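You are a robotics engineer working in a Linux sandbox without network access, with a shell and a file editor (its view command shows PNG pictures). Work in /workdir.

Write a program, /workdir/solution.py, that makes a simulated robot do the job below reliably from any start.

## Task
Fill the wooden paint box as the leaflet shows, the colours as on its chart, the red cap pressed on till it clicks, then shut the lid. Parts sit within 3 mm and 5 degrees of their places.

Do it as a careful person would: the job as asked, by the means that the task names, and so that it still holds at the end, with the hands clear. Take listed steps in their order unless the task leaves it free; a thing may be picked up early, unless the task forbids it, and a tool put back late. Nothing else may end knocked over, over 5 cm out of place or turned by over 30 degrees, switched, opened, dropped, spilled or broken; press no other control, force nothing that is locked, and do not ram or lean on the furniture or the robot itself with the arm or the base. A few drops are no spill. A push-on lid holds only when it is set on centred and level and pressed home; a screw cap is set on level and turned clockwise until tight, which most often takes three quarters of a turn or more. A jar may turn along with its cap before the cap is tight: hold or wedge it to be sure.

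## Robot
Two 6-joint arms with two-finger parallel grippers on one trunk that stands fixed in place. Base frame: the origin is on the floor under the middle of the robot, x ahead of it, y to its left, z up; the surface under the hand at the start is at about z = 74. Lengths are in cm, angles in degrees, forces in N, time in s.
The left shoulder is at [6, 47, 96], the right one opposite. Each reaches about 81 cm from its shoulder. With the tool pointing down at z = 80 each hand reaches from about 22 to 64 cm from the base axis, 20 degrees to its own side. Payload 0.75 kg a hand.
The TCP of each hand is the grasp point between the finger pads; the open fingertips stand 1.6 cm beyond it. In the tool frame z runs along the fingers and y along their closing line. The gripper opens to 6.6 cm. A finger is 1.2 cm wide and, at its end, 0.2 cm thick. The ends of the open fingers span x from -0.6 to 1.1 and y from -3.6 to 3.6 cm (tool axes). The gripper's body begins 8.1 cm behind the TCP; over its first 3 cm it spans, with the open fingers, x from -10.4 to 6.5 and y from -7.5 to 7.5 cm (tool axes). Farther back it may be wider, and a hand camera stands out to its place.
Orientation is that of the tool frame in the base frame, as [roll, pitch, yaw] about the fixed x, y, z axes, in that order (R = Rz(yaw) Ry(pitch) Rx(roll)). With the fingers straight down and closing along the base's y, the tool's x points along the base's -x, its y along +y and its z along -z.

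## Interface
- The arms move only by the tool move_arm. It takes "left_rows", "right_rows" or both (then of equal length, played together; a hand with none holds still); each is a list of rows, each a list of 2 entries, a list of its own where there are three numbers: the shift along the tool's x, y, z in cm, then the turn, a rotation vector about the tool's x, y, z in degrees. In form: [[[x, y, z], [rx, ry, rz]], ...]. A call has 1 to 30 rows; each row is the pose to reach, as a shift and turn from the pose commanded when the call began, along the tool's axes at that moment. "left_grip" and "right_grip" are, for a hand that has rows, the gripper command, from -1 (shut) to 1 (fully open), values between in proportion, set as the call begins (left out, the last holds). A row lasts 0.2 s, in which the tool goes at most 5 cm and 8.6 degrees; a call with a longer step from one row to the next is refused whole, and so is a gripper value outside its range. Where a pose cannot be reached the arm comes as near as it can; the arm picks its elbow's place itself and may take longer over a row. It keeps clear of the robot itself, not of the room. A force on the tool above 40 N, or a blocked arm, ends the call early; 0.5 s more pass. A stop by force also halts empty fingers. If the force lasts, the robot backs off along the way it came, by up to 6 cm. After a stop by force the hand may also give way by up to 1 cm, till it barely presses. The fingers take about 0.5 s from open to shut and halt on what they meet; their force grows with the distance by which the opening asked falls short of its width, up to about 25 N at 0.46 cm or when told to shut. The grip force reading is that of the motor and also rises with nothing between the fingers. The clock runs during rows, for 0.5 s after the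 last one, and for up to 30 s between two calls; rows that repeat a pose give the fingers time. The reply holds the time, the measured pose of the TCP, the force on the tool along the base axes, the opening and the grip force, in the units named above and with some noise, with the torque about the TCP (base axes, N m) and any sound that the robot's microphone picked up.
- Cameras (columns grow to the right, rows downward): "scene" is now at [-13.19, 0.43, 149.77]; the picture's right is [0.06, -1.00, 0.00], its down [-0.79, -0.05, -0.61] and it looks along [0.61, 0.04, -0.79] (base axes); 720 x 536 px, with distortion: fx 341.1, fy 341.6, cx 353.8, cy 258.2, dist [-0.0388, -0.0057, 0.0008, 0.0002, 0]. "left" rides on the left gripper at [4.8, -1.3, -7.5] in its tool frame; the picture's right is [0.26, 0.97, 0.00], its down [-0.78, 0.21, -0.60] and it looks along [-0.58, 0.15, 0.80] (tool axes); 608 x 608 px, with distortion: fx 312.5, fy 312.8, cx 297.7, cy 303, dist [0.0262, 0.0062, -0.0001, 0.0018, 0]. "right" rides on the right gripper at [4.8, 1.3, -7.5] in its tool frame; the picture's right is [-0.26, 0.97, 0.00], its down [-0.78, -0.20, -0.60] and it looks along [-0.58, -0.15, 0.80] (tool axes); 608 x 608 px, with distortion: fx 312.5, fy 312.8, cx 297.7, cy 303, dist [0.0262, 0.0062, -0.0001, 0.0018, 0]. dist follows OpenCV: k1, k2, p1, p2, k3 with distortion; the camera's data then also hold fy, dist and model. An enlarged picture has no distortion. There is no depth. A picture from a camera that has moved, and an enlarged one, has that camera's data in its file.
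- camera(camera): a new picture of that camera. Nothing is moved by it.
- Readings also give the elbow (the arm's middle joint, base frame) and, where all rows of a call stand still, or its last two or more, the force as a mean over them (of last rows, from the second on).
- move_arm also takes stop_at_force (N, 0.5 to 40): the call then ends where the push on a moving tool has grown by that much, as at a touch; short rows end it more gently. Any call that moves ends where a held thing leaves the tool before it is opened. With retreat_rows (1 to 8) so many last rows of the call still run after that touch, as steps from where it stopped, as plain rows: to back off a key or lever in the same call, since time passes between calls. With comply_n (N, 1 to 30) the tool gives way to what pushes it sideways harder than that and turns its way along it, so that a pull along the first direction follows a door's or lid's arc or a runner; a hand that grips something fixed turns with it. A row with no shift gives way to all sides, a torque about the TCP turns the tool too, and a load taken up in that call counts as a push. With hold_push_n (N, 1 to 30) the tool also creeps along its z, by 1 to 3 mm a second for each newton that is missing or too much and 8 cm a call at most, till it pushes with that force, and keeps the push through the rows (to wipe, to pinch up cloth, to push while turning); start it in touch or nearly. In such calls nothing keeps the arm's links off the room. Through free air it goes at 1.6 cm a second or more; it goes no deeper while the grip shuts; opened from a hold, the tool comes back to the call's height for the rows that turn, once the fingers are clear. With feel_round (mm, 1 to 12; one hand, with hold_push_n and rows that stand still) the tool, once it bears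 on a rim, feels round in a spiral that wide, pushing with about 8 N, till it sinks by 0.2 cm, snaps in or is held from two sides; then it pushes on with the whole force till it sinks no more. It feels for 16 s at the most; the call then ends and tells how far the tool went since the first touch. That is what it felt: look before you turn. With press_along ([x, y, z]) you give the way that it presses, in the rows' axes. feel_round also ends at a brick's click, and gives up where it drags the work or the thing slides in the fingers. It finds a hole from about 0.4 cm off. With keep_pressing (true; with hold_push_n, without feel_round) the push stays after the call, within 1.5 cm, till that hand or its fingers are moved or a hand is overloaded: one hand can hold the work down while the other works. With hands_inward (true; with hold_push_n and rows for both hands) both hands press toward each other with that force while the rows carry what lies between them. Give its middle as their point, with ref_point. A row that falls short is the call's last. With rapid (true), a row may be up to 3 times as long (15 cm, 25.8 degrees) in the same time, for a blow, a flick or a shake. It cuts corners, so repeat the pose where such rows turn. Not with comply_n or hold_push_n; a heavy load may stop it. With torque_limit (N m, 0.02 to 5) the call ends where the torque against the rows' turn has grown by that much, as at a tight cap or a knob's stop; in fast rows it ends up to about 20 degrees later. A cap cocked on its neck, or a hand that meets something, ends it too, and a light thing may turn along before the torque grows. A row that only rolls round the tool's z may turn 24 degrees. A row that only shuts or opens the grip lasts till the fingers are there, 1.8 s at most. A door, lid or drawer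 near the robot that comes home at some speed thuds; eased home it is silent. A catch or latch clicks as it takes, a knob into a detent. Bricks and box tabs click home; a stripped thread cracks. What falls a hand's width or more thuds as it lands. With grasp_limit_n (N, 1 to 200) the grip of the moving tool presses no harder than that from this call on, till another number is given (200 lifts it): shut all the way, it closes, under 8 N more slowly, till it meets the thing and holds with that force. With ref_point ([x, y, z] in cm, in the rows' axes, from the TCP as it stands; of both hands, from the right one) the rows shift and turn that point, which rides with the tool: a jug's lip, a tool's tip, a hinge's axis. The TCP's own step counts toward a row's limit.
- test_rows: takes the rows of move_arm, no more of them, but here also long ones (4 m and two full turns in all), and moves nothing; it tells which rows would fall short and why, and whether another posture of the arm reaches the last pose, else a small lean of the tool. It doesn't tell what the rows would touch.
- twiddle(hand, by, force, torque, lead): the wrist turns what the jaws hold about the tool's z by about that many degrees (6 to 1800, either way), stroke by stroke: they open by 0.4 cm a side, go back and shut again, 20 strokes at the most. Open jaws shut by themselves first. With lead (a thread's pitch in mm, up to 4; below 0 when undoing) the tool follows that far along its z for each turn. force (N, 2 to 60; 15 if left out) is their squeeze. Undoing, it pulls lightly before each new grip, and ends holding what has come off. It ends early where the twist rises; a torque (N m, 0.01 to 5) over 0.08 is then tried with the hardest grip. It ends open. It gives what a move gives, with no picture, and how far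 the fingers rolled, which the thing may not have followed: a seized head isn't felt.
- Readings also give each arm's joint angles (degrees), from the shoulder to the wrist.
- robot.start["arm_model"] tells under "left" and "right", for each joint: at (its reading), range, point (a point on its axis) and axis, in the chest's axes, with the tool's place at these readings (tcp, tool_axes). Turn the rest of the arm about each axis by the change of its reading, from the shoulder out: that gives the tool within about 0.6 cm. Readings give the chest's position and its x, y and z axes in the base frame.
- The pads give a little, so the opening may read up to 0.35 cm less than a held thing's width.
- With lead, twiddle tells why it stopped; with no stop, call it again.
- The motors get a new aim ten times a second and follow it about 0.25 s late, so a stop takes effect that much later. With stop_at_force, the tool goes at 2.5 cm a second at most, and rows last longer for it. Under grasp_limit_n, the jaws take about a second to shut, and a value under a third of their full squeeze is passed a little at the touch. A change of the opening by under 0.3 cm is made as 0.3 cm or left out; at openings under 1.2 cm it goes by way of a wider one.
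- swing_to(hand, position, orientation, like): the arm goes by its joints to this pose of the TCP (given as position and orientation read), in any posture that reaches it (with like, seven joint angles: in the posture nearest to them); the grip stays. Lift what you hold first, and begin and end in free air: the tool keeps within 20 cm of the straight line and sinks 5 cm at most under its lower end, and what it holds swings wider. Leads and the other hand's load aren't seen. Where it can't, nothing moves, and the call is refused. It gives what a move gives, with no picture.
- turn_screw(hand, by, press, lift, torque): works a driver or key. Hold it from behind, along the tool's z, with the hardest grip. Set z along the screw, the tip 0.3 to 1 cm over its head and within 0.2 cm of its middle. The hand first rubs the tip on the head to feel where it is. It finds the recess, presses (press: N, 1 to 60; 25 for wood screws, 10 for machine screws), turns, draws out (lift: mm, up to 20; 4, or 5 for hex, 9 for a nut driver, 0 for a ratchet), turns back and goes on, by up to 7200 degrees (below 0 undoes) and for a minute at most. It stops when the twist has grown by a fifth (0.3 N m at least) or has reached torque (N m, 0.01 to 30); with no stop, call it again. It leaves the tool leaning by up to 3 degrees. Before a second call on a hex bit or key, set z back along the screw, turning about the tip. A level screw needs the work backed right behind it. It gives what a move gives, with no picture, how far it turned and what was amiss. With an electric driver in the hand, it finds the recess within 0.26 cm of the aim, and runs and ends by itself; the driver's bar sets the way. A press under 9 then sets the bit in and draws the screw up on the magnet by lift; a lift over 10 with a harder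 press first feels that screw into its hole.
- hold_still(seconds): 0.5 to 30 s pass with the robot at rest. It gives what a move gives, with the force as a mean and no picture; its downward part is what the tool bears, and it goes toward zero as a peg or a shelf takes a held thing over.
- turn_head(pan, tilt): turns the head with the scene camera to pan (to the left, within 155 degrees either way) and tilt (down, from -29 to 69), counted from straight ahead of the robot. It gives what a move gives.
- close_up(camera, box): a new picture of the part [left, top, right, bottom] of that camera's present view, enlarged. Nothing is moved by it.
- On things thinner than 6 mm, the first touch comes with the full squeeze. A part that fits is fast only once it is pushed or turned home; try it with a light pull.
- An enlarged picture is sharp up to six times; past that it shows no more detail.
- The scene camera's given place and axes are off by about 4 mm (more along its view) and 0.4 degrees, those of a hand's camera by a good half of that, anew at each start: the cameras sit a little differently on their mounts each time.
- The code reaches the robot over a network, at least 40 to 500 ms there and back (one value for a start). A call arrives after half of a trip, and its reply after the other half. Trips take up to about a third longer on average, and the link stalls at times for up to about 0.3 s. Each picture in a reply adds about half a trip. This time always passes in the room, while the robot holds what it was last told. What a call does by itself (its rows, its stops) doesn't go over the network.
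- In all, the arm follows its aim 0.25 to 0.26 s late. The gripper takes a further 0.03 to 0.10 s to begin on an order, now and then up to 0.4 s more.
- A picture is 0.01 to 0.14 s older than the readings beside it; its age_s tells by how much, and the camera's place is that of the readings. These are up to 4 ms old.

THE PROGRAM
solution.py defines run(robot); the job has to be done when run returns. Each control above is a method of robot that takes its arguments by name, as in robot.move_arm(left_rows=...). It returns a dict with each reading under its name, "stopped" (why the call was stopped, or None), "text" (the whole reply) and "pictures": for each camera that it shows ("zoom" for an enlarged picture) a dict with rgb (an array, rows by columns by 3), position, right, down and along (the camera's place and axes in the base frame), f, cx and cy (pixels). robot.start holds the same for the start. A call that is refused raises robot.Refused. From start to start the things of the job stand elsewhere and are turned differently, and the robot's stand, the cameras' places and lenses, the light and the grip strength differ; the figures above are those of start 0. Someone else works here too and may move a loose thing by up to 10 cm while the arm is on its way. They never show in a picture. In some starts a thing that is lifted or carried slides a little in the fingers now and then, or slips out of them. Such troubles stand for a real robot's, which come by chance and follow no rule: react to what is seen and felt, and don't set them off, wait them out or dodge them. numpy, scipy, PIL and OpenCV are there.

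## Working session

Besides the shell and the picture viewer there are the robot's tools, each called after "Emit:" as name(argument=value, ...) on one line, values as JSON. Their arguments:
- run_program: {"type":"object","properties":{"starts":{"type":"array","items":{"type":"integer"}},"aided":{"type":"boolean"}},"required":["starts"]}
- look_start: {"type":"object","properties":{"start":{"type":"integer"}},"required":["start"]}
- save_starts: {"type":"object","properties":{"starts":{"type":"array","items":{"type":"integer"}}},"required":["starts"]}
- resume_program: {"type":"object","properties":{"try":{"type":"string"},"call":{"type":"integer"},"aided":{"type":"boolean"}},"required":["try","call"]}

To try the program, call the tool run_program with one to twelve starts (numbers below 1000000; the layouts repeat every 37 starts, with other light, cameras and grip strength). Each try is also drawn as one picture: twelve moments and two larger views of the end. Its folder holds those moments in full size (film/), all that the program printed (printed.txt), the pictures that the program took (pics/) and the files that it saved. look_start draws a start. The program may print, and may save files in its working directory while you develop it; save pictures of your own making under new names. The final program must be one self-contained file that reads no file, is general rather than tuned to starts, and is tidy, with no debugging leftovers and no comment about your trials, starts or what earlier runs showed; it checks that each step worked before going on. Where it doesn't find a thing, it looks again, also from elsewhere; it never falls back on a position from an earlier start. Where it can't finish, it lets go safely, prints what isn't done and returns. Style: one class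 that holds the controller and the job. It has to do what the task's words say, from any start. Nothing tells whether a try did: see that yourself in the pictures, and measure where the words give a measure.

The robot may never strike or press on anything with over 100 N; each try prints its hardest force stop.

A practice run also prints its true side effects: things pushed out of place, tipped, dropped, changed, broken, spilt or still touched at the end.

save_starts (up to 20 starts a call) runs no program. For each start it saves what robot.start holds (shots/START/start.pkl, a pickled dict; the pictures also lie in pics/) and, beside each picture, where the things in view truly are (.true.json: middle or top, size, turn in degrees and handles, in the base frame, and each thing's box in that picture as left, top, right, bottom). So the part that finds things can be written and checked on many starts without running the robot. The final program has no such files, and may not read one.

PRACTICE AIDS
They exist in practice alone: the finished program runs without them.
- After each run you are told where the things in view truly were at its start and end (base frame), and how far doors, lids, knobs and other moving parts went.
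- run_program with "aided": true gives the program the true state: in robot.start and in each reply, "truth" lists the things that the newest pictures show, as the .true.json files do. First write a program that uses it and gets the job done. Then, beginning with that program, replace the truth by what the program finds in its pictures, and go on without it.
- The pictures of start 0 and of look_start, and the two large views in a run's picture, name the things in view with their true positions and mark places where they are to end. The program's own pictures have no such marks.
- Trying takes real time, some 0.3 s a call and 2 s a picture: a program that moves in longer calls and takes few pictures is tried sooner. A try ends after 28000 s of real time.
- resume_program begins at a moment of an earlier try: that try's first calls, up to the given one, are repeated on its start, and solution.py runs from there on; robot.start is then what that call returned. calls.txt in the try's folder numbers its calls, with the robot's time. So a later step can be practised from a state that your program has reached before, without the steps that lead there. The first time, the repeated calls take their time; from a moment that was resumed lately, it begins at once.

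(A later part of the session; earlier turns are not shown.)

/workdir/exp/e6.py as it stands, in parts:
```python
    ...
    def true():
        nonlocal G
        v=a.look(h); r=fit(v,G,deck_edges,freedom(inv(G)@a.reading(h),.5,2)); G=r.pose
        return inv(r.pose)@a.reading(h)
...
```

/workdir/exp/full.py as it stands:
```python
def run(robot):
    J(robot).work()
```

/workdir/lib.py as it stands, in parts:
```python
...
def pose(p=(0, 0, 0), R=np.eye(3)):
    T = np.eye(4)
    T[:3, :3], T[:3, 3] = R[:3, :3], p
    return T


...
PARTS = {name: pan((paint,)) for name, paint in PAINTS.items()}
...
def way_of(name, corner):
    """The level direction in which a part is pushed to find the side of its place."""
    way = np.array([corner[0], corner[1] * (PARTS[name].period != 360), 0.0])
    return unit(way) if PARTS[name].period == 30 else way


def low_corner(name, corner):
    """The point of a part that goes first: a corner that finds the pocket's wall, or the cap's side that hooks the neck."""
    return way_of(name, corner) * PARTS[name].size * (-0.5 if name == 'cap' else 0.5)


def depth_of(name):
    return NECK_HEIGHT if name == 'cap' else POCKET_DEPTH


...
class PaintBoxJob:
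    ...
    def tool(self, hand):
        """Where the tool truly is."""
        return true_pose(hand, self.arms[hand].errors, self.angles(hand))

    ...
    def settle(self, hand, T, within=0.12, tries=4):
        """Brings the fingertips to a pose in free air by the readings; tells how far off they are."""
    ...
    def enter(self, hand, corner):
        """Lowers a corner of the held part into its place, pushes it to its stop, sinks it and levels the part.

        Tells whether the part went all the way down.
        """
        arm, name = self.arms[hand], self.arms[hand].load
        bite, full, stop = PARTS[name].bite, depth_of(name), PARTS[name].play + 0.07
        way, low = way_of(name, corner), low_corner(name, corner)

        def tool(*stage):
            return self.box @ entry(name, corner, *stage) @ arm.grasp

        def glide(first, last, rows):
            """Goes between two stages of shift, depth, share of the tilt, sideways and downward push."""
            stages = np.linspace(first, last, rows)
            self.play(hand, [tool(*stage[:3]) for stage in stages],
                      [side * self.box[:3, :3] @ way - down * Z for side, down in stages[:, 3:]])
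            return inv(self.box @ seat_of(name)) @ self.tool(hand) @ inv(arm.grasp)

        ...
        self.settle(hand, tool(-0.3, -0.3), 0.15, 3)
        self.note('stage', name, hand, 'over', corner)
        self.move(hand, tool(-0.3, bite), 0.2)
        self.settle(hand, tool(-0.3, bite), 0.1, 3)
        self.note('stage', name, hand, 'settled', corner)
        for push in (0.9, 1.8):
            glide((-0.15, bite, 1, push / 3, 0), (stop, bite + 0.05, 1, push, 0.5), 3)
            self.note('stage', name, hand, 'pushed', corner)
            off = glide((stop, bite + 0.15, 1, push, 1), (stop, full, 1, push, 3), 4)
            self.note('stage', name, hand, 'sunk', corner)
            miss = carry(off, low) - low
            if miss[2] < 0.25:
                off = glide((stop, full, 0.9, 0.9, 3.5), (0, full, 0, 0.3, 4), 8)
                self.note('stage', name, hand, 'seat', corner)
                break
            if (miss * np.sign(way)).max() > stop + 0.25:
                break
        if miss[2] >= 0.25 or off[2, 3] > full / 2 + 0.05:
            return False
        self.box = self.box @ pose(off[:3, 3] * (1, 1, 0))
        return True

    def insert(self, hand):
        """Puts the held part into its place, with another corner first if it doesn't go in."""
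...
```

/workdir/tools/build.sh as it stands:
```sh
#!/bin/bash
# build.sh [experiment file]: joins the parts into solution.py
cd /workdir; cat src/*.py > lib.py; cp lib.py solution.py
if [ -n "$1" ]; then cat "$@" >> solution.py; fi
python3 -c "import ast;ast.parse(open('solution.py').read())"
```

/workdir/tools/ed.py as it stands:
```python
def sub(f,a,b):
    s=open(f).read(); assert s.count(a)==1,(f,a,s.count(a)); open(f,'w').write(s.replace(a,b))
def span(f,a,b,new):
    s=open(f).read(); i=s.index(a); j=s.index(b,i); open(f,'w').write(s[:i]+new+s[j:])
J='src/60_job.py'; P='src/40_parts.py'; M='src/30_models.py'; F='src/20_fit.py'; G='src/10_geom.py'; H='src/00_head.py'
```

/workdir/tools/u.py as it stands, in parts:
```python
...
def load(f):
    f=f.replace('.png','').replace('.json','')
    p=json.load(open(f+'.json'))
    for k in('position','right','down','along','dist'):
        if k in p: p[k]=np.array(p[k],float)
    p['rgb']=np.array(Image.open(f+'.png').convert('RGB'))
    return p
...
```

```bash
cd /workdir; cat runs/029_start60/printed.txt; grep -v -E " (box box|load|snug|slide|over|settled|grip) " runs/029_start60/log.txt | sed 's/ F \[.*//' | cut -c1-200
```

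```text
  10.3 #6 room box [48.82 -5.95 75.7 ] [  0.    0.  -73.4] {'front': np.float64(24.666666666666686), 'right': np.float64(-23.28353060647312), 'left': np.float64(12.716469393527134)}
 123.0 #61 merit yellow 0.69 [31.79 16.5  75.31] tilt 0 | 0.47 [45.42 22.45 75.28] tilt 0 | 0.32 [52.38 29.17 75.3 ] tilt 0 |
 123.0 #61 merit teal 0.67 [30.05 34.26 75.28] tilt 0 | 0.27 [45.52 28.14 75.32] tilt 0 | 0.26 [45.42 22.45 75.28] tilt 0 |
 123.0 #61 merit black 0.65 [38.38 26.8  75.36] tilt 0 | 0.62 [25.62 29.31 75.25] tilt 0 | 0.40 [52.39 16.55 75.32] tilt 0 |
 123.0 #61 merit brush 0.63 [ 53.86 -33.94  75.13] tilt 0 | 0.16 [26.9  24.19 75.14] tilt 0 | 0.03 [24.33 23.67 75.1 ] tilt 0 |
 123.0 #61 merit pad 0.53 [53.69 43.29 75.51] tilt 0 | 0.49 [ 25.71 -30.41  75.44] tilt 0 | 0.28 [38.96 42.66 75.45] tilt 0 |
 123.0 #61 merit pot 0.43 [53.3  14.02 75.42] tilt 0 | 0.32 [38.4  13.7  75.45] tilt 0 | 0.32 [45.22 13.72 75.44] tilt 0 |
 123.0 #61 merit black 0.71 [25.73 29.4  75.03] tilt 3 | 0.62 [25.62 29.31 75.25] tilt 0 | 0.56 [25.85 29.26 75.32] tilt 30 |
 123.0 #61 merit brush 0.63 [ 53.86 -33.94  75.13] tilt 0 | 0.16 [26.9  24.19 75.14] tilt 0 | 0.03 [24.33 23.67 75.1 ] tilt 0 |
 123.0 #61 merit pot 0.73 [ 34.79 -44.39  75.57] tilt 26 | 0.43 [53.3  14.02 75.42] tilt 0 | 0.42 [53.65 14.03 75.36] tilt 15 |
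 123.0 #61 survey missing []
 123.0 #61 goals box [(np.float64(8.6), array([37., -3.]), -95), (np.float64(7.6), array([37. , -3.5]), -110), (np.float64(7.6), array([37. , -3.6]), -125)]
 168.6 #67 stroke right [0.3  4.04 1.14] [ 0.3   4.35 -0.45] 3.3 20
 191.4 #83 got box [36.87 -3.64 75.7 ] [  -0.    -0.  -124.7] [37.   -3.64 75.7 ] [  -0.   -0. -125.]
 191.4 #91 merit teal 0.70 [30.04 34.26 75.29] tilt 0 | 0.27 [45.52 28.14 75.32] tilt 0 | 0.25 [45.41 22.45 75.28] tilt 0 |
 191.4 #91 merit black 0.67 [38.37 26.8  75.36] tilt 0 | 0.64 [25.62 29.31 75.25] tilt 0 | 0.39 [52.38 16.55 75.32] tilt 0 |
 191.4 #91 merit brush 0.59 [ 53.87 -33.94  75.13] tilt 0 | 0.11 [26.92 23.64 75.09] tilt 0 | 0.03 [24.33 23.66 75.1 ] tilt 0 |
 191.4 #91 merit pad 0.53 [53.7  43.29 75.51] tilt 0 | 0.47 [ 25.7  -30.41  75.45] tilt 0 | 0.28 [38.96 42.66 75.46] tilt 0 |
 191.4 #91 merit pot 0.36 [38.41 13.76 75.45] tilt 0 | 0.33 [53.04 13.93 75.51] tilt 0 | 0.30 [44.95 13.71 75.46] tilt 0 |
 191.4 #91 survey missing []
 214.4 #94 merit pot 0.62 [ 34.69 -44.52  75.47] tilt 0 | -0.17 [ 39.2  -45.07  75.5 ] tilt 0 | -0.19 [ 32.01 -45.07  75.47] tilt 0 |
 214.4 #94 SCOUT pot True [ 0.02 -0.13  0.14] [-2.3 -1.6 17.9]
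 232.2 #98 merit pad 0.54 [ 25.69 -30.4   75.44] tilt 0 | 0.06 [ 24.23 -28.51  75.41] tilt 0 | 0.06 [ 28.59 -29.65  75.5 ] tilt 20 |
 232.2 #98 merit pad 0.64 [ 24.91 -29.8   75.79] tilt 90 | 0.63 [ 25.49 -30.87  75.83] tilt 30 | 0.55 [ 25.81 -30.78  75.4 ] tilt 15 |
 232.2 #98 SCOUT pad True [ 0.99 -0.87  2.02] [150.8   0.6 -93.7]
 243.3 #101 merit yellow 0.20 [45.56 22.53 75.38] tilt 0 | 0.10 [32.1  22.43 75.51] tilt 0 | -0.08 [38.59 26.91 75.29] tilt 0 |
 243.3 #101 merit orange 0.64 [45.56 22.53 75.38] tilt 0 | 0.10 [32.1  22.43 75.51] tilt 0 | -0.08 [38.59 26.91 75.29] tilt 0 |
 243.3 #101 merit red 0.10 [32.1  22.43 75.51] tilt 0 | 0.00 [45.56 22.53 75.38] tilt 0 | -0.08 [38.59 26.91 75.29] tilt 0 |
 243.3 #101 merit blue 0.10 [32.1  22.43 75.51] tilt 0 | -0.08 [38.59 26.91 75.29] tilt 0 | -0.09 [45.71 28.22 75.28] tilt 0 |
 243.3 #101 merit teal 0.10 [32.1  22.43 75.51] tilt 0 | -0.03 [38.59 26.91 75.29] tilt 0 | -0.25 [45.56 22.53 75.38] tilt 0 |
 243.3 #101 merit green 0.10 [32.1  22.43 75.51] tilt 0 | -0.08 [38.59 26.91 75.29] tilt 0 | -0.25 [45.56 22.53 75.38] tilt 0 |
 243.3 #101 merit beige 0.54 [32.1  22.43 75.51] tilt 0 | 0.32 [38.59 26.91 75.29] tilt 0 | 0.07 [45.56 22.53 75.38] tilt 0 |
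 243.3 #101 merit brown 0.40 [45.56 22.53 75.38] tilt 0 | 0.35 [32.1  22.43 75.51] tilt 0 | -0.08 [38.59 26.91 75.29] tilt 0 |
 243.3 #101 merit black 0.61 [38.59 26.91 75.29] tilt 0 | 0.34 [32.1  22.43 75.51] tilt 0 | 0.24 [36.78 28.64 75.41] tilt 15 |
 243.3 #101 SCOUT grey True [-0.07 -0.23 -0.07] [ 0.   0.  -0.3]
 259.3 #106 merit brush 0.70 [ 53.48 -33.57  75.11] tilt 0 | 0.28 [ 53.4  -28.74  75.09] tilt 0 | -0.23 [ 52.86 -35.86  75.08] tilt 0 |
 259.3 #106 SCOUT brush True [-0.36 -0.38 -0.02] [0.  0.  0.6]
 259.3 #106 PLAN yellow left az 270 lean 15 cost 1.7 stage None
 274.2 #111 sight yellow [ 0.16 -0.1  -0.17] [-0.1 -0.9 -0.5] met 0.82 n 337 disc 0.08 
 277.4 #114 sight yellow [-0.   -0.01  0.01] [-0.1 -0.2 -0.1] met 0.73 n 303 disc 0.08 
 301.8 #130 pushed yellow (-1, -1) corner [-0.08 -0.09 -0.39] rot [ 6.1 -9.1 -0.4]
 303.4 #131 sunk yellow (-1, -1) corner [-0.09 -0.08 -0.6 ] rot [ 6.2 -8.8 -0.7]
 305.7 #132 seat yellow (-1, -1) corner [-0.3  -0.24 -0.85] rot [-0.2  0.6 -0.4]
 312.3 #138 seated yellow [0.01 0.   0.02] [-0.1  0.1 -1.2] met 0.98 n 308 disc 0.14 
 312.3 #138 PLAN teal left az 270 lean 7 cost 0.8 stage None
 320.3 #141 sight teal [ 0.51  0.35 -0.59] [ 0.4 -0.1 -0. ] met 0.67 n 247 disc 0.13 
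 323.8 #144 sight teal [0.02 0.   0.03] [-0.1 -0.   0.1] met 0.64 n 264 disc 0.10 
 346.1 #159 pushed teal (1, -1) corner [ 0.06 -0.16 -0.48] rot [5.8 9.1 0.6]
 347.7 #160 sunk teal (1, -1) corner [ 0.18 -0.34 -0.89] rot [5.3 8.7 0.8]
 350.1 #161 seat teal (1, -1) corner [ 0.36 -0.44 -0.82] rot [-0.4  0.2 -0. ]
 356.5 #167 seated teal [ 0.02  0.04 -0.01] [-0.2  0.1 -0.9] met 0.98 n 310 disc 0.13 
 356.5 #167 PLAN brown left az 270 lean 7 cost 1.2 stage None
 363.1 #170 sight brown [-0.28  0.13 -0.12] [ 0.3 -0.6 -0.1] met 0.76 n 312 disc 0.21 
 366.5 #173 sight brown [-0.04  0.03 -0.05] [0.4 0.8 0.5] met 0.63 n 232 disc 0.19 
 386.6 #187 pushed brown (-1, -1) corner [-0.13  0.04 -0.37] rot [ 6.5 -9.3 -0.5]
 388.3 #188 sunk brown (-1, -1) corner [-0.09  0.05 -0.55] rot [ 6.7 -9.2 -0.5]
 389.6 #189 pushed brown (-1, -1) corner [-0.32 -0.11 -0.47] rot [ 6.2 -8.9 -0.8]
 391.2 #190 sunk brown (-1, -1) corner [-0.3  -0.08 -0.73] rot [ 6.2 -8.8 -0.6]
 393.6 #191 seat brown (-1, -1) corner [-0.33 -0.14 -0.86] rot [-0.3  0.3 -0.3]
 400.2 #197 seated brown [ 0.    0.03 -0.02] [-0.3  0.   0.6] met 0.97 n 306 disc 0.27 
 400.2 #197 PLAN black left az 0 lean -15 cost 2.3 stage None
 406.8 #200 sight black [-0.38 -0.18 -0.55] [-0.2  0.7 -0.4] met 0.74 n 284 disc 0.05 
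 410.3 #203 sight black [0.11 0.01 0.16] [ 0.6 -3.6 -0. ] met 0.86 n 329 disc 0.05 
 430.0 #217 pushed black (-1, -1) corner [-0.1   0.03 -0.54] rot [ 6.3 -9.2 -0.2]
 431.6 #218 sunk black (-1, -1) corner [-0.12  0.04 -0.65] rot [ 6.8 -8.8 -0.9]
 434.0 #219 seat black (-1, -1) corner [-0.2  -0.03 -0.91] rot [ 0.5  1.2 -0.7]
 442.1 #225 seated black [-0.02 -0.04 -0.03] [-0.1 -0.2 -0.2] met 0.76 n 238 disc 0.06 
 442.1 #225 PLAN pot right az 90 lean 7 cost 0.7 stage None
 458.6 #229 sight pot [ 0.01 -0.05 -0.03] [-0.4  0.2 -0. ] met 0.73 n 332 disc 0.07 tilt 24
 462.1 #232 sight pot [-0.02  0.01 -0.04] [-0.1  0.2  0. ] met 0.69 n 297 disc 0.08 tilt 24
 492.2 #248 pushed pot (1, 1) corner [ 0.12 -0.01 -0.44] rot [-4.6  4.9  0.6]
 493.8 #249 sunk pot (1, 1) corner [ 0.11 -0.   -0.62] rot [-4.6  5.   0.8]
 496.2 #250 seat pot (1, 1) corner [ 0.15  0.02 -0.73] rot [ 0.4 -0.   0.7]
 502.9 #256 seated pot [0.06 0.04 0.03] [ 0.1 -0.1 -0. ] met 0.86 n 338 disc 0.09 
 502.9 #256 PLAN pad right az 180 lean 53 cost 24.7 stage [ 51.93 -17.16]
 516.4 #259 sight pad [ 0.72 -0.87  0.24] [ 2.4 -0.2 -1.6] met 0.90 n 137 disc 0.08 tilt 90
 519.4 #262 sight pad [-0.17  0.05  0.02] [-0.  -0.2  1.1] met 0.89 n 170 disc 0.14 tilt 90
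 540.9 #275 PLAN pad right az 0 lean -45 cost 10.8 stage None
 553.6 #279 sight pad [-0.17 -0.14 -0.13] [ 0.2  0.  -0.3] met 1.00 n 190 disc 0.04 tilt 90
 556.9 #282 sight pad [ 0.02  0.02 -0.02] [-0.1 -0.5 -0.1] met 0.96 n 185 disc 0.09 tilt 90
 581.4 #295 pushed pad (1, 1) corner [ 0.01  0.48 -0.46] rot [-7.8 12.1  0.3]
 583.0 #296 sunk pad (1, 1) corner [-0.    0.43 -0.72] rot [-7.9 12.4  0.3]
 585.4 #297 seat pad (1, 1) corner [ 0.04  0.48 -0.62] rot [ 0.5 -0.1 -0.1]
 593.5 #303 seated pad [0.01 0.05 0.05] [0.1 0.1 0. ] met 0.96 n 123 disc 0.10 
 593.5 #303 PLAN dish right az 0 lean -7 cost 0.6 stage None
 606.4 #306 sight dish [0.09 0.29 0.41] [-0.   0.1 -0.2] met 0.84 n 392 disc 0.01 
 610.0 #309 sight dish [ 0.01 -0.03 -0.02] [-0.1  0.2  0. ] met 0.81 n 379 disc 0.01 
 635.0 #322 pushed dish (1, -1) corner [ 0.02 -0.14 -0.43] rot [ 5.7  3.3 -0.1]
 636.6 #323 sunk dish (1, -1) corner [-0.01 -0.12 -0.72] rot [ 5.7  3.7 -0.2]
 639.0 #324 seat dish (1, -1) corner [ 0.05 -0.18 -0.82] rot [-0.   0.1 -0. ]
 645.8 #330 seated dish [-0.02 -0.04  0.02] [-0.   0.4  0. ] met 0.80 n 318 disc 0.10 
 645.8 #330 PLAN cap right az -30 lean 7 cost 0.5 stage None
 656.8 #333 sight cap [0.11 0.06 0.32] [ 0.2 -1.2 -0. ] met 0.80 n 219 disc 0.09 
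 660.1 #336 sight cap [ 0.   -0.02 -0.05] [ 0.1 -0.2  0. ] met 0.78 n 214 disc 0.06 
 682.5 #351 pushed cap (1, 1) corner [ 0.22  0.06 -0.48] rot [ 7.4 -7.4  0.1]
 684.1 #352 sunk cap (1, 1) corner [ 0.25  0.04 -0.48] rot [ 7.3 -7.4 -0.3]
 686.5 #353 seat cap (1, 1) corner [ 0.16  0.03 -0.42] rot [ 0.1 -0.3 -0.4]
 687.8 #354 press cap 6 [0.05 0.   0.02] [-0.1  0.1  0.2] [4.5, 8.0, 6.3]
 689.2 #355 press cap 12 [0.09 0.   0.05] [-0.3  0.3  0.6] [2.1, 2.7, 9.3]
 690.6 #356 SOUND heard: snap
 690.6 #356 press cap 18 [0.06 0.04 0.14] [-0.4  0.2  0.7] [6.5, 8.5, 14.8]
 697.0 #362 seated cap [0.12 0.02 0.01] [ 0.   0.1 -0. ] met 0.97 n 264 disc 0.09 
 697.0 #362 PLAN vial right az 0 lean 7 cost 2.3 stage None
 704.9 #365 sight vial [-0.11 -0.19  0.34] [-0.   0.3 -0.3] met 0.77 n 266 disc 0.03 
 708.1 #368 sight vial [ 0.01  0.01 -0.  ] [-0.  -0.1 -0. ] met 0.71 n 246 disc 0.06 
 734.0 #384 pushed vial (-1, 1) corner [-0.15  0.08 -0.55] rot [ 0.4 -6.2  0.1]
 735.6 #385 sunk vial (-1, 1) corner [-0.12  0.08 -0.75] rot [ 0.4 -6.2  0.1]
 738.1 #386 seat vial (-1, 1) corner [-0.21  0.07 -0.36] rot [0.1 0.6 0. ]
 745.1 #392 seated vial [ 0.01 -0.02 -0.01] [0.  0.  0.1] met 0.79 n 267 disc 0.09 
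 745.1 #392 PLAN brush right az 0 lean 7 cost 1.4 stage None
 754.5 #395 sight brush [ 0.1  -0.15  0.73] [-0.  -0.4 -0.2] met 0.80 n 171 disc 0.05 
 758.0 #398 sight brush [0.01 0.03 0.04] [-0.  -0.   0.1] met 0.78 n 167 disc 0.07 
 786.5 #414 pushed brush (1, 1) corner [ 0.3  -0.06 -0.84] rot [-0.1  2.6 -0.3]
 788.0 #415 sunk brush (1, 1) corner [ 0.38 -0.03 -0.98] rot [-0.1  2.7 -0.1]
 790.5 #416 seat brush (1, 1) corner [ 0.4  -0.06 -0.76] rot [ 0.  -0.6 -0.2]
 797.4 #422 seated brush [ 0.23 -0.06  0.01] [ 0.  -0.1 -0.7] met 0.66 n 144 disc 0.07 
 815.2 #431 press cap 6 [-0.   -0.01  0.13] [-0.2  0.2  0.1] [0.9, 1.8, 6.6]
 816.6 #432 press cap 12 [-0.01 -0.03  0.14] [ 0.1 -0.   0.1] [-0.3, 0.4, 10.3]
 818.0 #433 press cap 18 [ 0.01 -0.02  0.16] [ 0.3 -0.1  0.1] [0.5, -0.7, 17.3]
 819.4 #434 press cap 24 [ 0.   -0.01  0.19] [ 0.2 -0.1  0.1] [5.3, 8.3, 25.6]
 820.8 #435 press cap 30 [ 0.   -0.02  0.21] [ 0.2 -0.1 -0. ] [3.3, 5.5, 29.2]
 822.1 #436 press cap 36 [-0.   -0.03  0.21] [ 0.2 -0.1 -0. ] [5.8, 8.2, 33.3]
 837.0 #441 seated brown [ 0.04  0.05 -0.02] [-0.1  0.   0. ] met 0.85 n 267 disc 0.14 
 837.0 #441 INSPECT brown True
 852.8 #445 seated pad [0.02 0.07 0.01] [ 0.1  0.  -0.3] met 0.97 n 118 disc 0.08 
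 852.8 #445 INSPECT pad True
 858.6 #448 seated cap [0.   0.05 0.09] [ 0.2 -0.5 -0. ] met 0.94 n 258 disc 0.07 
 858.6 #448 INSPECT cap True
 870.4 #452 seated vial [-0.01 -0.01 -0.01] [ 0.  -0.1  0.1] met 0.89 n 334 disc 0.05 
 870.4 #452 INSPECT vial True
 883.0 #456 seated brush [ 0.24 -0.08 -0.  ] [-0.  -0.1 -0.3] met 0.64 n 148 disc 0.07 
 883.0 #456 INSPECT brush True
```

```bash
cd /workdir; python3 - <<'E'
import sys; sys.path.insert(0,'tools')
from ed import *
sub(J,'(stop, full, 1, push, 3), 4)','(stop, full, 1, push, 4), 4)')
sub(J,'glide((stop, full, 0.9, 0.9, 3.5), (0, full, 0, 0.3, 4), 8)','glide((stop, full, 0.9, 0.9, 4), (play, full, 0, 0.3, 4), 8)')
sub(J,'''        bite, full, stop = PARTS[name].bite, depth_of(name), PARTS[name].play + 0.07
        way, low = way_of(name, corner), low_corner(name, corner)
''','''        bite, play, full = PARTS[name].bite, PARTS[name].play, depth_of(name)
        way, low, stop = way_of(name, corner), low_corner(name, corner), play + 0.07
''')
sub(J,'''        self.box = self.box @ pose(off[:3, 3] * (1, 1, 0))
        return True
''','''        self.box = self.box @ pose(off[:3, 3] * (1, 1, 0) - play * way)
        if play > 0.1:
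            self.settle(hand, tool(0, full - 0.3, 0), 0.08)
            glide((0, full - 0.1, 0, 0, 0), (0, full, 0, 0, 2), 2)
        return True
''')
E
tools/build.sh exp/common.py exp/full.py
```

```text
(no output)
```

Emit:
run_program(starts=[120,108,110,114])

```text
start 120: the program ran to its end; ended at 1123 s after 625 calls; force stops 0; side effects: none; picture: runs/030_start120/film.png
truly, at the start (base frame, cm): wooden paint box middle [49.5, -14.6, 74.8], turned 16.0 degrees; yellow paint pan middle [32.6, 9.0, 75.2], turned -92.0 degrees; orange paint pan middle [56.6, 29.3, 74.8], turned -126.0 degrees; red paint pan middle [46.4, 9.1, 75.2], turned -87.0 degrees; pink paint pan middle [32.6, 14.8, 75.2], turned -93.0 degrees; purple paint pan middle [54.0, 14.7, 75.2], turned -41.0 degrees; blue paint pan middle [36.2, 22.6, 75.2], turned 76.0 degrees; teal paint pan middle [38.7, 16.2, 75.2], turned 79.0 degrees; green paint pan middle [39.5, 9.0, 75.2], turned -90.0 degrees; beige paint pan middle [53.3, 9.1, 75.2], turned -85.0 degrees; brown paint pan middle [42.6, 22.1, 75.2], turned 49.0 degrees; grey paint pan middle [46.4, 14.9, 75.2], turned -83.0 degrees; black paint pan middle [27.4, 29.5, 74.8], turned -161.0 degrees; mixing dish middle [42.6, -53.9, 74.8], turned -17.0 degrees; lifting pad middle [46.2, -43.8, 75.7], turned -57.0 degrees; water pot middle [30.9, -43.7, 75.8], turned -44.0 degrees
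truly, at the end (base frame, cm): wooden paint box middle [36.2, -8.7, 74.8], turned -96.0 degrees; yellow paint pan middle [41.8, 2.1, 75.7], turned -96.0 degrees; orange paint pan middle [41.5, -0.9, 75.7], turned -96.0 degrees; red paint pan middle [41.1, -3.7, 75.7], turned -96.0 degrees; pink paint pan middle [40.8, -6.6, 75.7], turned 84.0 degrees; purple paint pan middle [40.5, -9.5, 75.7], turned -96.0 degrees; blue paint pan middle [36.5, 23.2, 75.2], turned 74.0 degrees; teal paint pan middle [36.5, 2.7, 75.7], turned 84.0 degrees; green paint pan middle [36.2, -0.3, 75.7], turned -96.0 degrees; beige paint pan middle [35.9, -3.1, 75.7], turned -96.0 degrees; brown paint pan middle [35.6, -6.0, 75.7], turned 83.0 degrees; grey paint pan middle [35.2, -8.9, 75.7], turned -96.0 degrees; black paint pan middle [34.9, -11.8, 75.7], turned -96.0 degrees; mixing dish middle [39.6, -18.2, 75.7], turned 84.0 degrees; lifting pad middle [34.1, -19.8, 75.8], turned 84.0 degrees; water pot middle [34.5, -15.6, 75.9], turned 72.0 degrees
Trying again: no hold was found for the blue.
Trying again: no hold was found for the blue.
Trying again: no hold was found for the blue.
Trying again: no hold was found for the blue.
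Trying again: no hold was found for the blue.
Trying again: no hold was found for the blue.
Trying again: no hold was found for the blue.
Trying again: no hold was found for the blue.
Left for now: the blue could not be put in.
Trying again: no hold was found for the blue.
Trying again: no hold was found for the blue.
Trying again: no hold was found for the blue.
Trying again: no hold was found for the blue.
Trying again: no hold was found for the blue.
Trying again: no hold was found for the blue.
Trying again: no hold was found for the blue.
Trying again: no hold was found for the blue.
Left for now: the blue could not be put in.
Not done: putting in the blue, shutting the lid.

start 108: the program ran to its end; ended at 1651 s after 1013 calls; force stops 0; side effects: none; picture: runs/030_start108/film.png
truly, at the start (base frame, cm): wooden paint box middle [37.9, -10.7, 74.8], turned -91.0 degrees; yellow paint pan middle [29.0, 10.0, 75.2], turned -95.0 degrees; orange paint pan middle [42.0, 29.4, 74.8], turned -35.0 degrees; red paint pan middle [42.8, 9.3, 75.2], turned -91.0 degrees; pink paint pan middle [29.3, 15.8, 75.2], turned -96.0 degrees; purple paint pan middle [43.4, 20.8, 75.2], turned -98.0 degrees; blue paint pan middle [50.3, 20.5, 75.2], turned -89.0 degrees; teal paint pan middle [38.2, 15.0, 75.2], turned -145.0 degrees; green paint pan middle [35.9, 9.6, 75.2], turned -93.0 degrees; beige paint pan middle [49.7, 8.9, 75.2], turned -89.0 degrees; brown paint pan middle [34.9, 21.8, 75.2], turned 175.0 degrees; grey paint pan middle [49.3, 29.1, 74.8], turned -79.0 degrees; black paint pan middle [28.6, 23.1, 75.2], turned -162.0 degrees; mixing dish middle [46.0, -50.7, 75.3], turned -173.0 degrees; lifting pad middle [43.9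, -44.6, 75.7], turned 130.0 degrees; water pot middle [28.2, -50.1, 75.5], turned 78.0 degrees
truly, at the end (base frame, cm): wooden paint box middle [35.7, -9.5, 74.8], turned -125.0 degrees; yellow paint pan middle [45.9, -2.8, 75.7], turned -125.0 degrees; orange paint pan middle [44.2, -5.2, 75.7], turned 55.0 degrees; red paint pan middle [42.5, -7.6, 75.7], turned -125.0 degrees; pink paint pan middle [40.8, -9.9, 75.7], turned 54.0 degrees; purple paint pan middle [39.2, -12.3, 75.7], turned 54.0 degrees; blue paint pan middle [37.5, -14.7, 75.7], turned -125.0 degrees; teal paint pan middle [41.6, 0.3, 75.7], turned -125.0 degrees; green paint pan middle [39.9, -2.1, 75.7], turned -126.0 degrees; beige paint pan middle [38.2, -4.5, 75.7], turned -125.0 degrees; brown paint pan middle [36.5, -6.9, 75.7], turned 55.0 degrees; grey paint pan middle [34.8, -9.3, 75.7], turned 55.0 degrees; black paint pan middle [33.3, 22.3, 75.2], turned 149.0 degrees; mixing dish middle [34.1, -19.4, 75.7], turned -125.0 degrees; lifting pad middle [28.6, -18.2, 75.8], turned -125.0 degrees; travel brush middle [33.7, -2.7, 75.5], turned -35.0 degrees
Trying again: the black does not go into its place.
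Trying again: the fingers did not get round the black.
Trying again: the fingers did not get round the black.
Trying again: the fingers did not get round the black.
Trying again: the fingers did not get round the black.
Trying again: the fingers did not get round the black.
Trying again: the fingers did not get round the black.
Trying again: the fingers did not get round the black.
Left for now: the black could not be put in.
Trying again: the pot is not where it was.
Trying again: the fingers did not get round the black.
Trying again: the fingers did not get round the black.
Trying again: the fingers did not get round the black.
Trying again: the fingers did not get round the black.
Trying again: the fingers did not get round the black.
Trying again: the fingers did not get round the black.
Trying again: the fingers did not get round the black.
Trying again: the fingers did not get round the black.
Left for now: the black could not be put in.
Not done: putting in the black, shutting the lid.

start 110: the program ran to its end; ended at 1410 s after 863 calls; force stops 0; side effects: none; picture: runs/030_start110/film.png
truly, at the start (base frame, cm): wooden paint box middle [44.7, -13.2, 74.8], turned -89.0 degrees; yellow paint pan middle [41.1, 9.6, 75.2], turned -94.0 degrees; orange paint pan middle [66.1, 29.1, 74.8], turned 61.0 degrees; red paint pan middle [54.8, 9.0, 75.2], turned -90.0 degrees; pink paint pan middle [41.3, 15.4, 75.2], turned -95.0 degrees; purple paint pan middle [55.3, 20.6, 75.2], turned -97.0 degrees; blue paint pan middle [63.1, 17.3, 75.2], turned 58.0 degrees; teal paint pan middle [48.2, 15.1, 75.2], turned -90.0 degrees; green paint pan middle [48.0, 9.3, 75.2], turned -92.0 degrees; beige paint pan middle [61.7, 8.7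, 75.2], turned -88.0 degrees; brown paint pan middle [48.4, 20.9, 75.2], turned -92.0 degrees; grey paint pan middle [55.1, 14.8, 75.2], turned -86.0 degrees; black paint pan middle [41.5, 21.2, 75.2], turned -96.0 degrees; mixing dish middle [50.0, -35.0, 75.6], turned -90.0 degrees; lifting pad middle [44.9, -52.0, 74.9], turned -42.0 degrees; water pot middle [39.5, -39.7, 75.8], turned -63.0 degrees
truly, at the end (base frame, cm): wooden paint box middle [42.4, -7.8, 74.8], turned -93.0 degrees; yellow paint pan middle [47.4, 3.3, 75.7], turned -93.0 degrees; orange paint pan middle [47.3, 0.4, 75.7], turned 88.0 degrees; red paint pan middle [47.1, -2.5, 75.7], turned -93.0 degrees; pink paint pan middle [46.9, -5.4, 75.7], turned 87.0 degrees; purple paint pan middle [55.5, 21.2, 75.2], turned -98.0 degrees; blue paint pan middle [63.3, 17.7, 75.2], turned 57.0 degrees; teal paint pan middle [42.1, 3.6, 75.7], turned -94.0 degrees; green paint pan middle [42.0, 0.7, 75.7], turned -93.0 degrees; beige paint pan middle [61.7, 9.2, 75.2], turned -89.0 degrees; brown paint pan middle [41.7, -5.2, 75.7], turned -93.0 degrees; grey paint pan middle [41.5, -8.0, 75.7], turned -93.0 degrees; black paint pan middle [41.3, -11.0, 75.7], turned -93.0 degrees; mixing dish middle [46.2, -17.1, 75.7], turned 87.0 degrees; lifting pad middle [40.9, -18.9, 75.8], turned -93.0 degrees; travel brush middle [37.1, -2.9, 75.5], turned 176.0 degrees
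s found for the purple.
Trying again: no hold was found for the purple.
Trying again: no hold was found for the purple.
Trying again: no hold was found for the purple.
Trying again: no hold was found for the purple.
Trying again: no hold was found for the purple.
Left for now: the purple could not be put in.
Trying again: no hold was found for the blue.
Trying again: no hold was found for the blue.
Trying again: no hold was found for the blue.
Trying again: no hold was found for the blue.
Trying again: no hold was found for the blue.
Trying again: no hold was found for the blue.
Trying again: no hold was found for the blue.
Trying again: no hold was found for the blue.
Left for now: the blue could not be put in.
Trying again: no hold was found for the beige.
Trying again: no hold was found for the beige.
Trying again: no hold was found for the beige.
Trying again: no hold was found for the beige.
Trying again: no hold was found for the beige.
Trying again: no hold was found for the beige.
Trying again: no hold was found for the beige.
Trying again: no hold was found for the beige.
Left for now: the beige could not be put in.
Trying again: no hold was found for the purple.
Trying again: no hold was found for the purple.
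Trying again: no hold was found for the purple.
Trying again: no hold was found for the purple.
Trying again: no hold was found for the purple.
Trying again: no hold was found for the purple.
Trying again: no hold was found for the purple.
Trying again: no hold was found for the purple.
Left for now: the purple could not be put in.
Trying again: no hold was found for the blue.
Trying again: no hold was found for the blue.
Trying again: no hold was found for the blue.
Trying again: no hold was found for the blue.
Trying again: no hold was found for the blue.
Trying again: no hold was found for the blue.
Trying again: no hold was found for the blue.
Trying again: no hold was found for the blue.
Left for now: the blue could not be put in.
Trying again: no hold was found for the beige.
Trying again: no hold was found for the beige.
Trying again: no hold was found for the beige.
Trying again: no hold was found for the beige.
Trying again: no hold was found for the beige.
Trying again: no hold was found for the beige.
Trying again: no hold was found for the beige.
Trying again: no hold was found for the beige.
Left for now: the beige could not be put in.
Not done: putting in the purple, putting in the blue, putting in the beige, shutting the lid.

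start 114: the program ran to its end; ended at 1019 s after 674 calls; force stops 0; side effects: none; picture: runs/030_start114/film.png
truly, at the start (base frame, cm): wooden paint box middle [49.5, 9.4, 74.8], turned -18.0 degrees; yellow paint pan middle [37.1, 31.2, 75.2], turned -92.0 degrees; orange paint pan middle [60.1, 35.9, 75.2], turned 177.0 degrees; red paint pan middle [50.9, 31.2, 75.2], turned -88.0 degrees; pink paint pan middle [34.6, 48.9, 74.8], turned 102.0 degrees; purple paint pan middle [41.8, 36.8, 75.2], turned -106.0 degrees; blue paint pan middle [62.9, 49.2, 74.8], turned 58.0 degrees; teal paint pan middle [48.7, 36.6, 75.2], turned 130.0 degrees; green paint pan middle [44.0, 31.2, 75.2], turned -90.0 degrees; beige paint pan middle [57.8, 31.2, 75.2], turned -86.0 degrees; brown paint pan middle [43.7, 45.2, 75.2], turned 91.0 degrees; grey paint pan middle [49.6, 49.5, 74.8], turned 14.0 degrees; black paint pan middle [37.1, 42.8, 75.2], turned -94.0 degrees; mixing dish middle [38.9, -19.4, 75.6], turned 65.0 degrees; lifting pad middle [51.4, -25.5, 75.7], turned -91.0 degrees; water pot middle [46.9, -18.0, 75.8], turned 159.0 degrees
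truly, at the end (base frame, cm): wooden paint box middle [38.3, 9.8, 74.8], turned -95.0 degrees; drying tray middle [47.5, 37.0, 74.4], turned -90.0 degrees; red sieve middle [58.5, -58.5, 75.5], turned -69.0 degrees; blue sieve middle [58.5, -47.7, 75.5], turned -120.0 degrees
The paint box is filled and shut.
```

```bash
cd /workdir; for s in 120 108 110; do echo == $s; grep -E "room|goals|got|PLAN|ERR" runs/030_start$s/log.txt | sed 's/np.float64//g; s/array//g' | awk '{k=$3" "$4" "$5; if (k!=p || $3=="PLAN") print; p=k}' | cut -c1-220 | head -42; done; python3 tools/tile.py view/a.png 2 1 shots/9/pics/000_scene.png shots/36/pics/000_scene.png shots/34/pics/000_scene.png 2>&1 | tail -1; cat tools/tile.py
```

```text
== 120
  10.7 #6 room box [ 49.58 -14.1   75.7 ] [ 0.   0.  16.3] {'front': (25.33333333333335), 'right': (-28.764593265460036), 'left': (5.5687400678735415)}
 131.6 #62 goals box [((16.5), ([37. , -9.5]), -95), ((19.5), ([ 37. , -10.7]), -110), ((16.9), ([ 37. , -10.8]), -125)]
 205.9 #91 got box [37.15 -9.59 75.7 ] [ -0.   -0.  -95.4] [37.   -9.53 75.7 ] [ -0.  -0. -95.]
 205.9 #99 PLAN yellow left az 90 lean -7 cost 1.5 stage None
 268.4 #129 PLAN orange left az 90 lean -22 cost 5.7 stage None
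 332.0 #161 PLAN red left az 180 lean 15 cost 6.7 stage None
 377.8 #190 PLAN pink left az 0 lean -22 cost 6.1 stage None
 425.3 #221 PLAN purple left az 180 lean 30 cost 10.6 stage None
 470.6 #247 ERR blue no hold was found for the blue
 480.2 #262 PLAN teal left az 0 lean -7 cost 0.7 stage None
 563.2 #291 PLAN green left az 0 lean -7 cost 1.0 stage None
 604.4 #321 PLAN beige left az 0 lean -22 cost 3.7 stage None
 644.8 #349 PLAN brown left az 0 lean -15 cost 2.2 stage None
 684.9 #376 PLAN grey left az 0 lean -22 cost 3.5 stage None
 724.6 #403 PLAN black left az 0 lean -22 cost 5.2 stage None
 768.0 #431 PLAN pot right az 30 lean -7 cost 0.3 stage None
 819.6 #462 PLAN pad right az 0 lean -0 cost -0.1 stage None
 867.4 #490 PLAN dish right az 0 lean -7 cost 0.3 stage None
 906.8 #514 PLAN cap right az 240 lean -7 cost 0.2 stage None
 951.5 #543 PLAN vial right az 180 lean -0 cost 0.3 stage None
 996.9 #573 PLAN brush right az 0 lean -0 cost 0.3 stage None
1054.8 #607 ERR blue no hold was found for the blue
== 108
  10.3 #6 room box [ 38.55 -10.95  75.7 ] [ -0.   -0.  -91.2] {'front': (25.666666666666686), 'right': (-28.953566267648853), 'left': (5.71310039901806)}
 121.8 #63 goals box [((14.2), ([37. , -9.4]), -95), ((16.5), ([ 37. , -10.5]), -110), ((13.5), ([ 37. , -10.6]), -125)]
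 162.7 #68 got box [ 48.32 -12.06  75.7 ] [ -0.   -0.  -90.5] [ 37.   -10.65  75.7 ] [  -0.   -0. -125.]
 191.5 #95 PLAN yellow right az 0 lean 22 cost 3.3 stage None
 248.9 #126 PLAN orange left az 90 lean -22 cost 6.1 stage None
 303.0 #157 PLAN red left az 90 lean -22 cost 7.3 stage None
 339.5 #186 PLAN pink right az 0 lean 22 cost 7.8 stage None
 358.3 #191 PLAN pink right az 0 lean -22 cost 8.8 stage None
 409.4 #224 PLAN purple left az 90 lean -30 cost 13.0 stage None
 500.3 #290 PLAN blue left az 90 lean -38 cost 16.3 stage None
 587.7 #360 PLAN teal left az 270 lean 7 cost 1.6 stage None
 628.7 #390 PLAN green left az 0 lean -7 cost 2.8 stage None
 666.5 #417 PLAN beige left az 0 lean -15 cost 4.2 stage None
 701.5 #445 PLAN brown left az 90 lean -15 cost 4.5 stage None
 742.8 #475 PLAN grey left az 90 lean -15 cost 6.0 stage None
 791.2 #503 PLAN black left az 90 lean -22 cost 7.4 stage None
 887.4 #567 ERR black the black does not go into its place
 907.6 #578 PLAN black left az 270 lean 22 cost 6.5 stage None
 928.1 #590 ERR black the fingers did not get round the black
 933.8 #594 PLAN black left az 270 lean 22 cost 7.9 stage None
 954.6 #606 ERR black the fingers did not get round the black
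 960.4 #610 PLAN black left az 270 lean 22 cost 8.9 stage None
 980.5 #622 ERR black the fingers did not get round the black
 986.2 #626 PLAN black left az 270 lean 22 cost 7.3 stage None
1008.4 #638 ERR black the fingers did not get round the black
1016.1 #642 PLAN black left az 270 lean 22 cost 9.9 stage None
1038.1 #654 ERR black the fingers did not get round the black
1045.9 #658 PLAN black left az 270 lean 22 cost 12.7 stage None
1066.1 #670 ERR black the fingers did not get round the black
1071.8 #674 PLAN black left az 270 lean 22 cost 15.9 stage None
1093.8 #686 ERR black the fingers did not get round the black
1095.4 #687 PLAN pot right az 270 lean -60 cost 25.4 stage [27.83  3.28]
1115.4 #691 ERR pot the pot is not where it was
1139.2 #706 PLAN pot right az 0 lean -7 cost 0.6 stage None
1181.7 #734 PLAN pad right az 0 lean -0 cost 0.2 stage None
1223.5 #760 PLAN dish right az 0 lean -7 cost 0.6 stage None
1269.0 #789 PLAN cap right az 270 lean -7 cost 0.5 stage None
1308.2 #818 PLAN vial right az 0 lean 7 cost 2.4 stage None
1355.2 #849 PLAN brush right az 0 lean -0 cost 0.6 stage None
1416.1 #887 PLAN black left az 90 lean -22 cost 8.4 stage None
1439.1 #899 ERR black the fingers did not get round the black
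1446.2 #903 PLAN black left az 90 lean -22 cost 8.5 stage None
== 110
  10.0 #6 room box [ 44.27 -12.8   75.7 ] [  0.    0.  -88.6] {'front': (34.6666666666667), 'right': (-28.464211875066432), 'left': (5.535788124933809)}
 119.1 #62 goals box [((19.9), ([43.7, -9.6]), -95), ((21.2), ([ 43.7, -10.7]), -110), ((20.5), ([ 43.7, -10.7]), -125)]
 169.5 #78 got box [43.56 -9.58 75.7 ] [ -0.   -0.  -94.1] [43.67 -9.57 75.7 ] [ -0.  -0. -95.]
 169.5 #86 PLAN yellow left az 90 lean -22 cost 3.4 stage None
 224.1 #119 PLAN orange left az 270 lean 30 cost 10.6 stage None
 294.1 #173 PLAN red left az 90 lean -30 cost 14.0 stage None
 364.9 #225 PLAN pink left az 180 lean 38 cost 12.5 stage None
 446.1 #291 ERR pink the pink does not go into its place
 463.7 #303 PLAN pink left az 180 lean 30 cost 10.4 stage None
 517.3 #342 ERR pink the left arm has no free way
 556.0 #354 PLAN pink left az 180 lean 30 cost 11.6 stage None
 604.3 #386 ERR purple no hold was found for the purple
 612.2 #401 ERR blue no hold was found for the blue
 612.2 #415 PLAN teal left az 90 lean -7 cost 1.3 stage None
 723.0 #446 PLAN green left az 0 lean -15 cost 2.3 stage None
 768.7 #479 ERR beige no hold was found for the beige
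 778.5 #495 PLAN brown left az 0 lean -22 cost 3.8 stage None
 857.1 #528 PLAN grey left az 0 lean -30 cost 6.2 stage None
 897.4 #561 PLAN black left az 180 lean 38 cost 8.4 stage None
 947.2 #597 PLAN pot right az 90 lean -7 cost -0.0 stage None
 994.4 #627 PLAN pad right az 180 lean -0 cost -0.4 stage None
1035.6 #655 PLAN dish right az 0 lean -7 cost 0.5 stage None
1072.4 #682 PLAN cap right az 210 lean -0 cost -0.2 stage None
1115.3 #713 PLAN vial right az 0 lean -0 cost 0.2 stage None
1156.9 #742 PLAN brush right az 180 lean -0 cost 1.7 stage None
1221.1 #783 PLAN orange right az 180 lean -15 cost 6.3 stage None
1235.1 #787 PLAN orange right az 180 lean -38 cost 10.8 stage None
1285.8 #820 ERR purple no hold was found for the purple
1294.3 #835 ERR blue no hold was found for the blue
1294.3 #849 ERR beige no hold was found for the beige
import sys, numpy as np, cv2, os
from PIL import Image
out=sys.argv[1]; ncol=int(sys.argv[2]); sc=float(sys.argv[3]); fs=sys.argv[4:]
ims=[]
for f in fs:
    a=np.array(Image.open(f).convert('RGB'))
    if sc!=1: a=cv2.resize(a,None,fx=sc,fy=sc,interpolation=cv2.INTER_AREA if sc<1 else cv2.INTER_CUBIC)
    cv2.putText(a,os.path.basename(f)[:-4],(3,14),0,0.45,(255,255,0),1)
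    ims.append(a)
H=max(a.shape[0] for a in ims);W=max(a.shape[1] for a in ims)
n=-(-len(ims)//ncol)
o=np.zeros((n*H,ncol*W,3),np.uint8)
for i,a in enumerate(ims): o[i//ncol*H:i//ncol*H+a.shape[0],i%ncol*W:i%ncol*W+a.shape[1]]=a
Image.fromarray(o).save(out)
```

View /workdir/view/a.png

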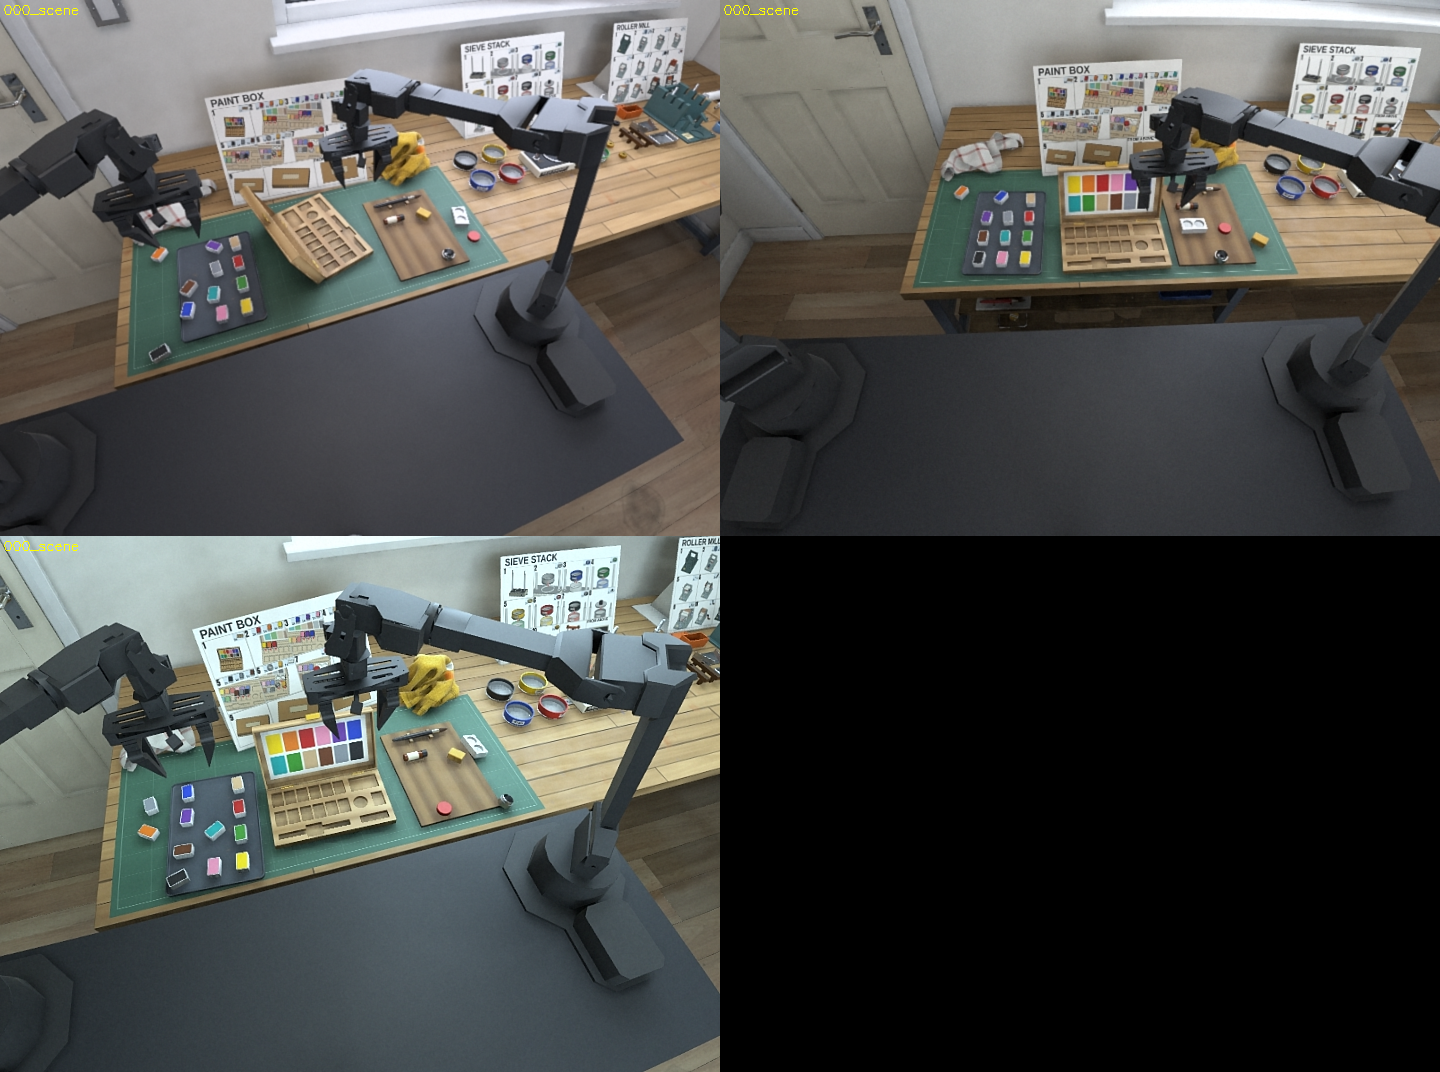

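```bash
cd /workdir; python3 - <<'E'
import json,glob
for s in range(37):
    t={x['name']:x for f in glob.glob(f'shots/{s}/pics/*.true.json') for x in json.load(open(f))['things']}
    b=t['wooden paint box']; tr=[v for k,v in t.items() if 'tray' in k]; bo=[v for k,v in t.items() if 'board' in k or 'stand' in k]
    pans=[v['centre'] for k,v in t.items() if 'pan' in k]
    print(s,'box',b['centre'][:2],b.get('turn',b.get('turn_deg')),'tray',[(x['centre'][:2]) for x in tr],'maxx',max(p[0] for p in pans))
print(t.keys()); print(b)
E
```

```text
0 box [46.6, -0.9] None tray [] maxx 52.8
1 box [48.2, -6.7] None tray [] maxx 63.5
2 box [42.6, -1.0] None tray [] maxx 57.9
3 box [49.5, 9.4] None tray [] maxx 62.9
4 box [41.9, -1.2] None tray [] maxx 58.8
5 box [53.2, -5.0] None tray [] maxx 68.2
6 box [42.1, 3.2] None tray [] maxx 55.8
7 box [45.6, -1.2] None tray [] maxx 61.2
8 box [49.2, -0.9] None tray [] maxx 54.2
9 box [49.5, -14.6] None tray [] maxx 56.6
10 box [47.5, -2.2] None tray [] maxx 59.6
11 box [51.7, -5.5] None tray [] maxx 64.2
12 box [57.7, -1.9] None tray [] maxx 65.6
13 box [57.2, -4.8] None tray [] maxx 67.7
14 box [50.9, 3.3] None tray [] maxx 57.7
15 box [50.1, -6.3] None tray [] maxx 50.8
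16 box [58.3, -2.2] None tray [] maxx 63.1
17 box [47.0, -1.3] None tray [] maxx 62.4
18 box [40.5, 4.3] None tray [] maxx 54.9
19 box [38.0, -6.8] None tray [] maxx 56.9
20 box [55.2, 1.7] None tray [] maxx 63.1
21 box [47.2, -1.6] None tray [] maxx 60.6
22 box [55.8, -4.9] None tray [] maxx 63.4
23 box [49.2, -6.3] None tray [] maxx 52.8
24 box [49.6, -1.5] None tray [] maxx 63.4
25 box [54.1, -7.7] None tray [] maxx 62.9
26 box [50.7, 4.5] None tray [] maxx 58.1
27 box [50.6, -3.8] None tray [] maxx 62.9
28 box [56.6, 3.3] None tray [] maxx 64.3
29 box [56.0, 4.3] None tray [] maxx 62.8
30 box [56.7, 5.9] None tray [] maxx 58.2
31 box [47.9, 5.2] None tray [] maxx 55.6
32 box [53.2, -7.1] None tray [] maxx 64.2
33 box [58.3, -1.0] None tray [] maxx 65.9
34 box [37.9, -10.7] None tray [] maxx 50.3
35 box [45.5, 5.7] None tray [] maxx 54.2
36 box [44.7, -13.2] None tray [] maxx 66.1
dict_keys(['wooden paint box', 'yellow paint pan', 'orange paint pan', 'red paint pan', 'pink paint pan', 'purple paint pan', 'blue paint pan', 'teal paint pan', 'green paint pan', 'beige paint pan', 'brown paint pan', 'grey paint pan', 'black paint pan', 'mixing dish', 'lifting pad', 'water pot'])
{'name': 'wooden paint box', 'centre': [44.7, -13.2, 74.8], 'size': [27.0, 15.0, 1.7], 'yaw': -89.0, 'tilt': 0, 'foot_top_z': [74.0, 75.7]}
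```

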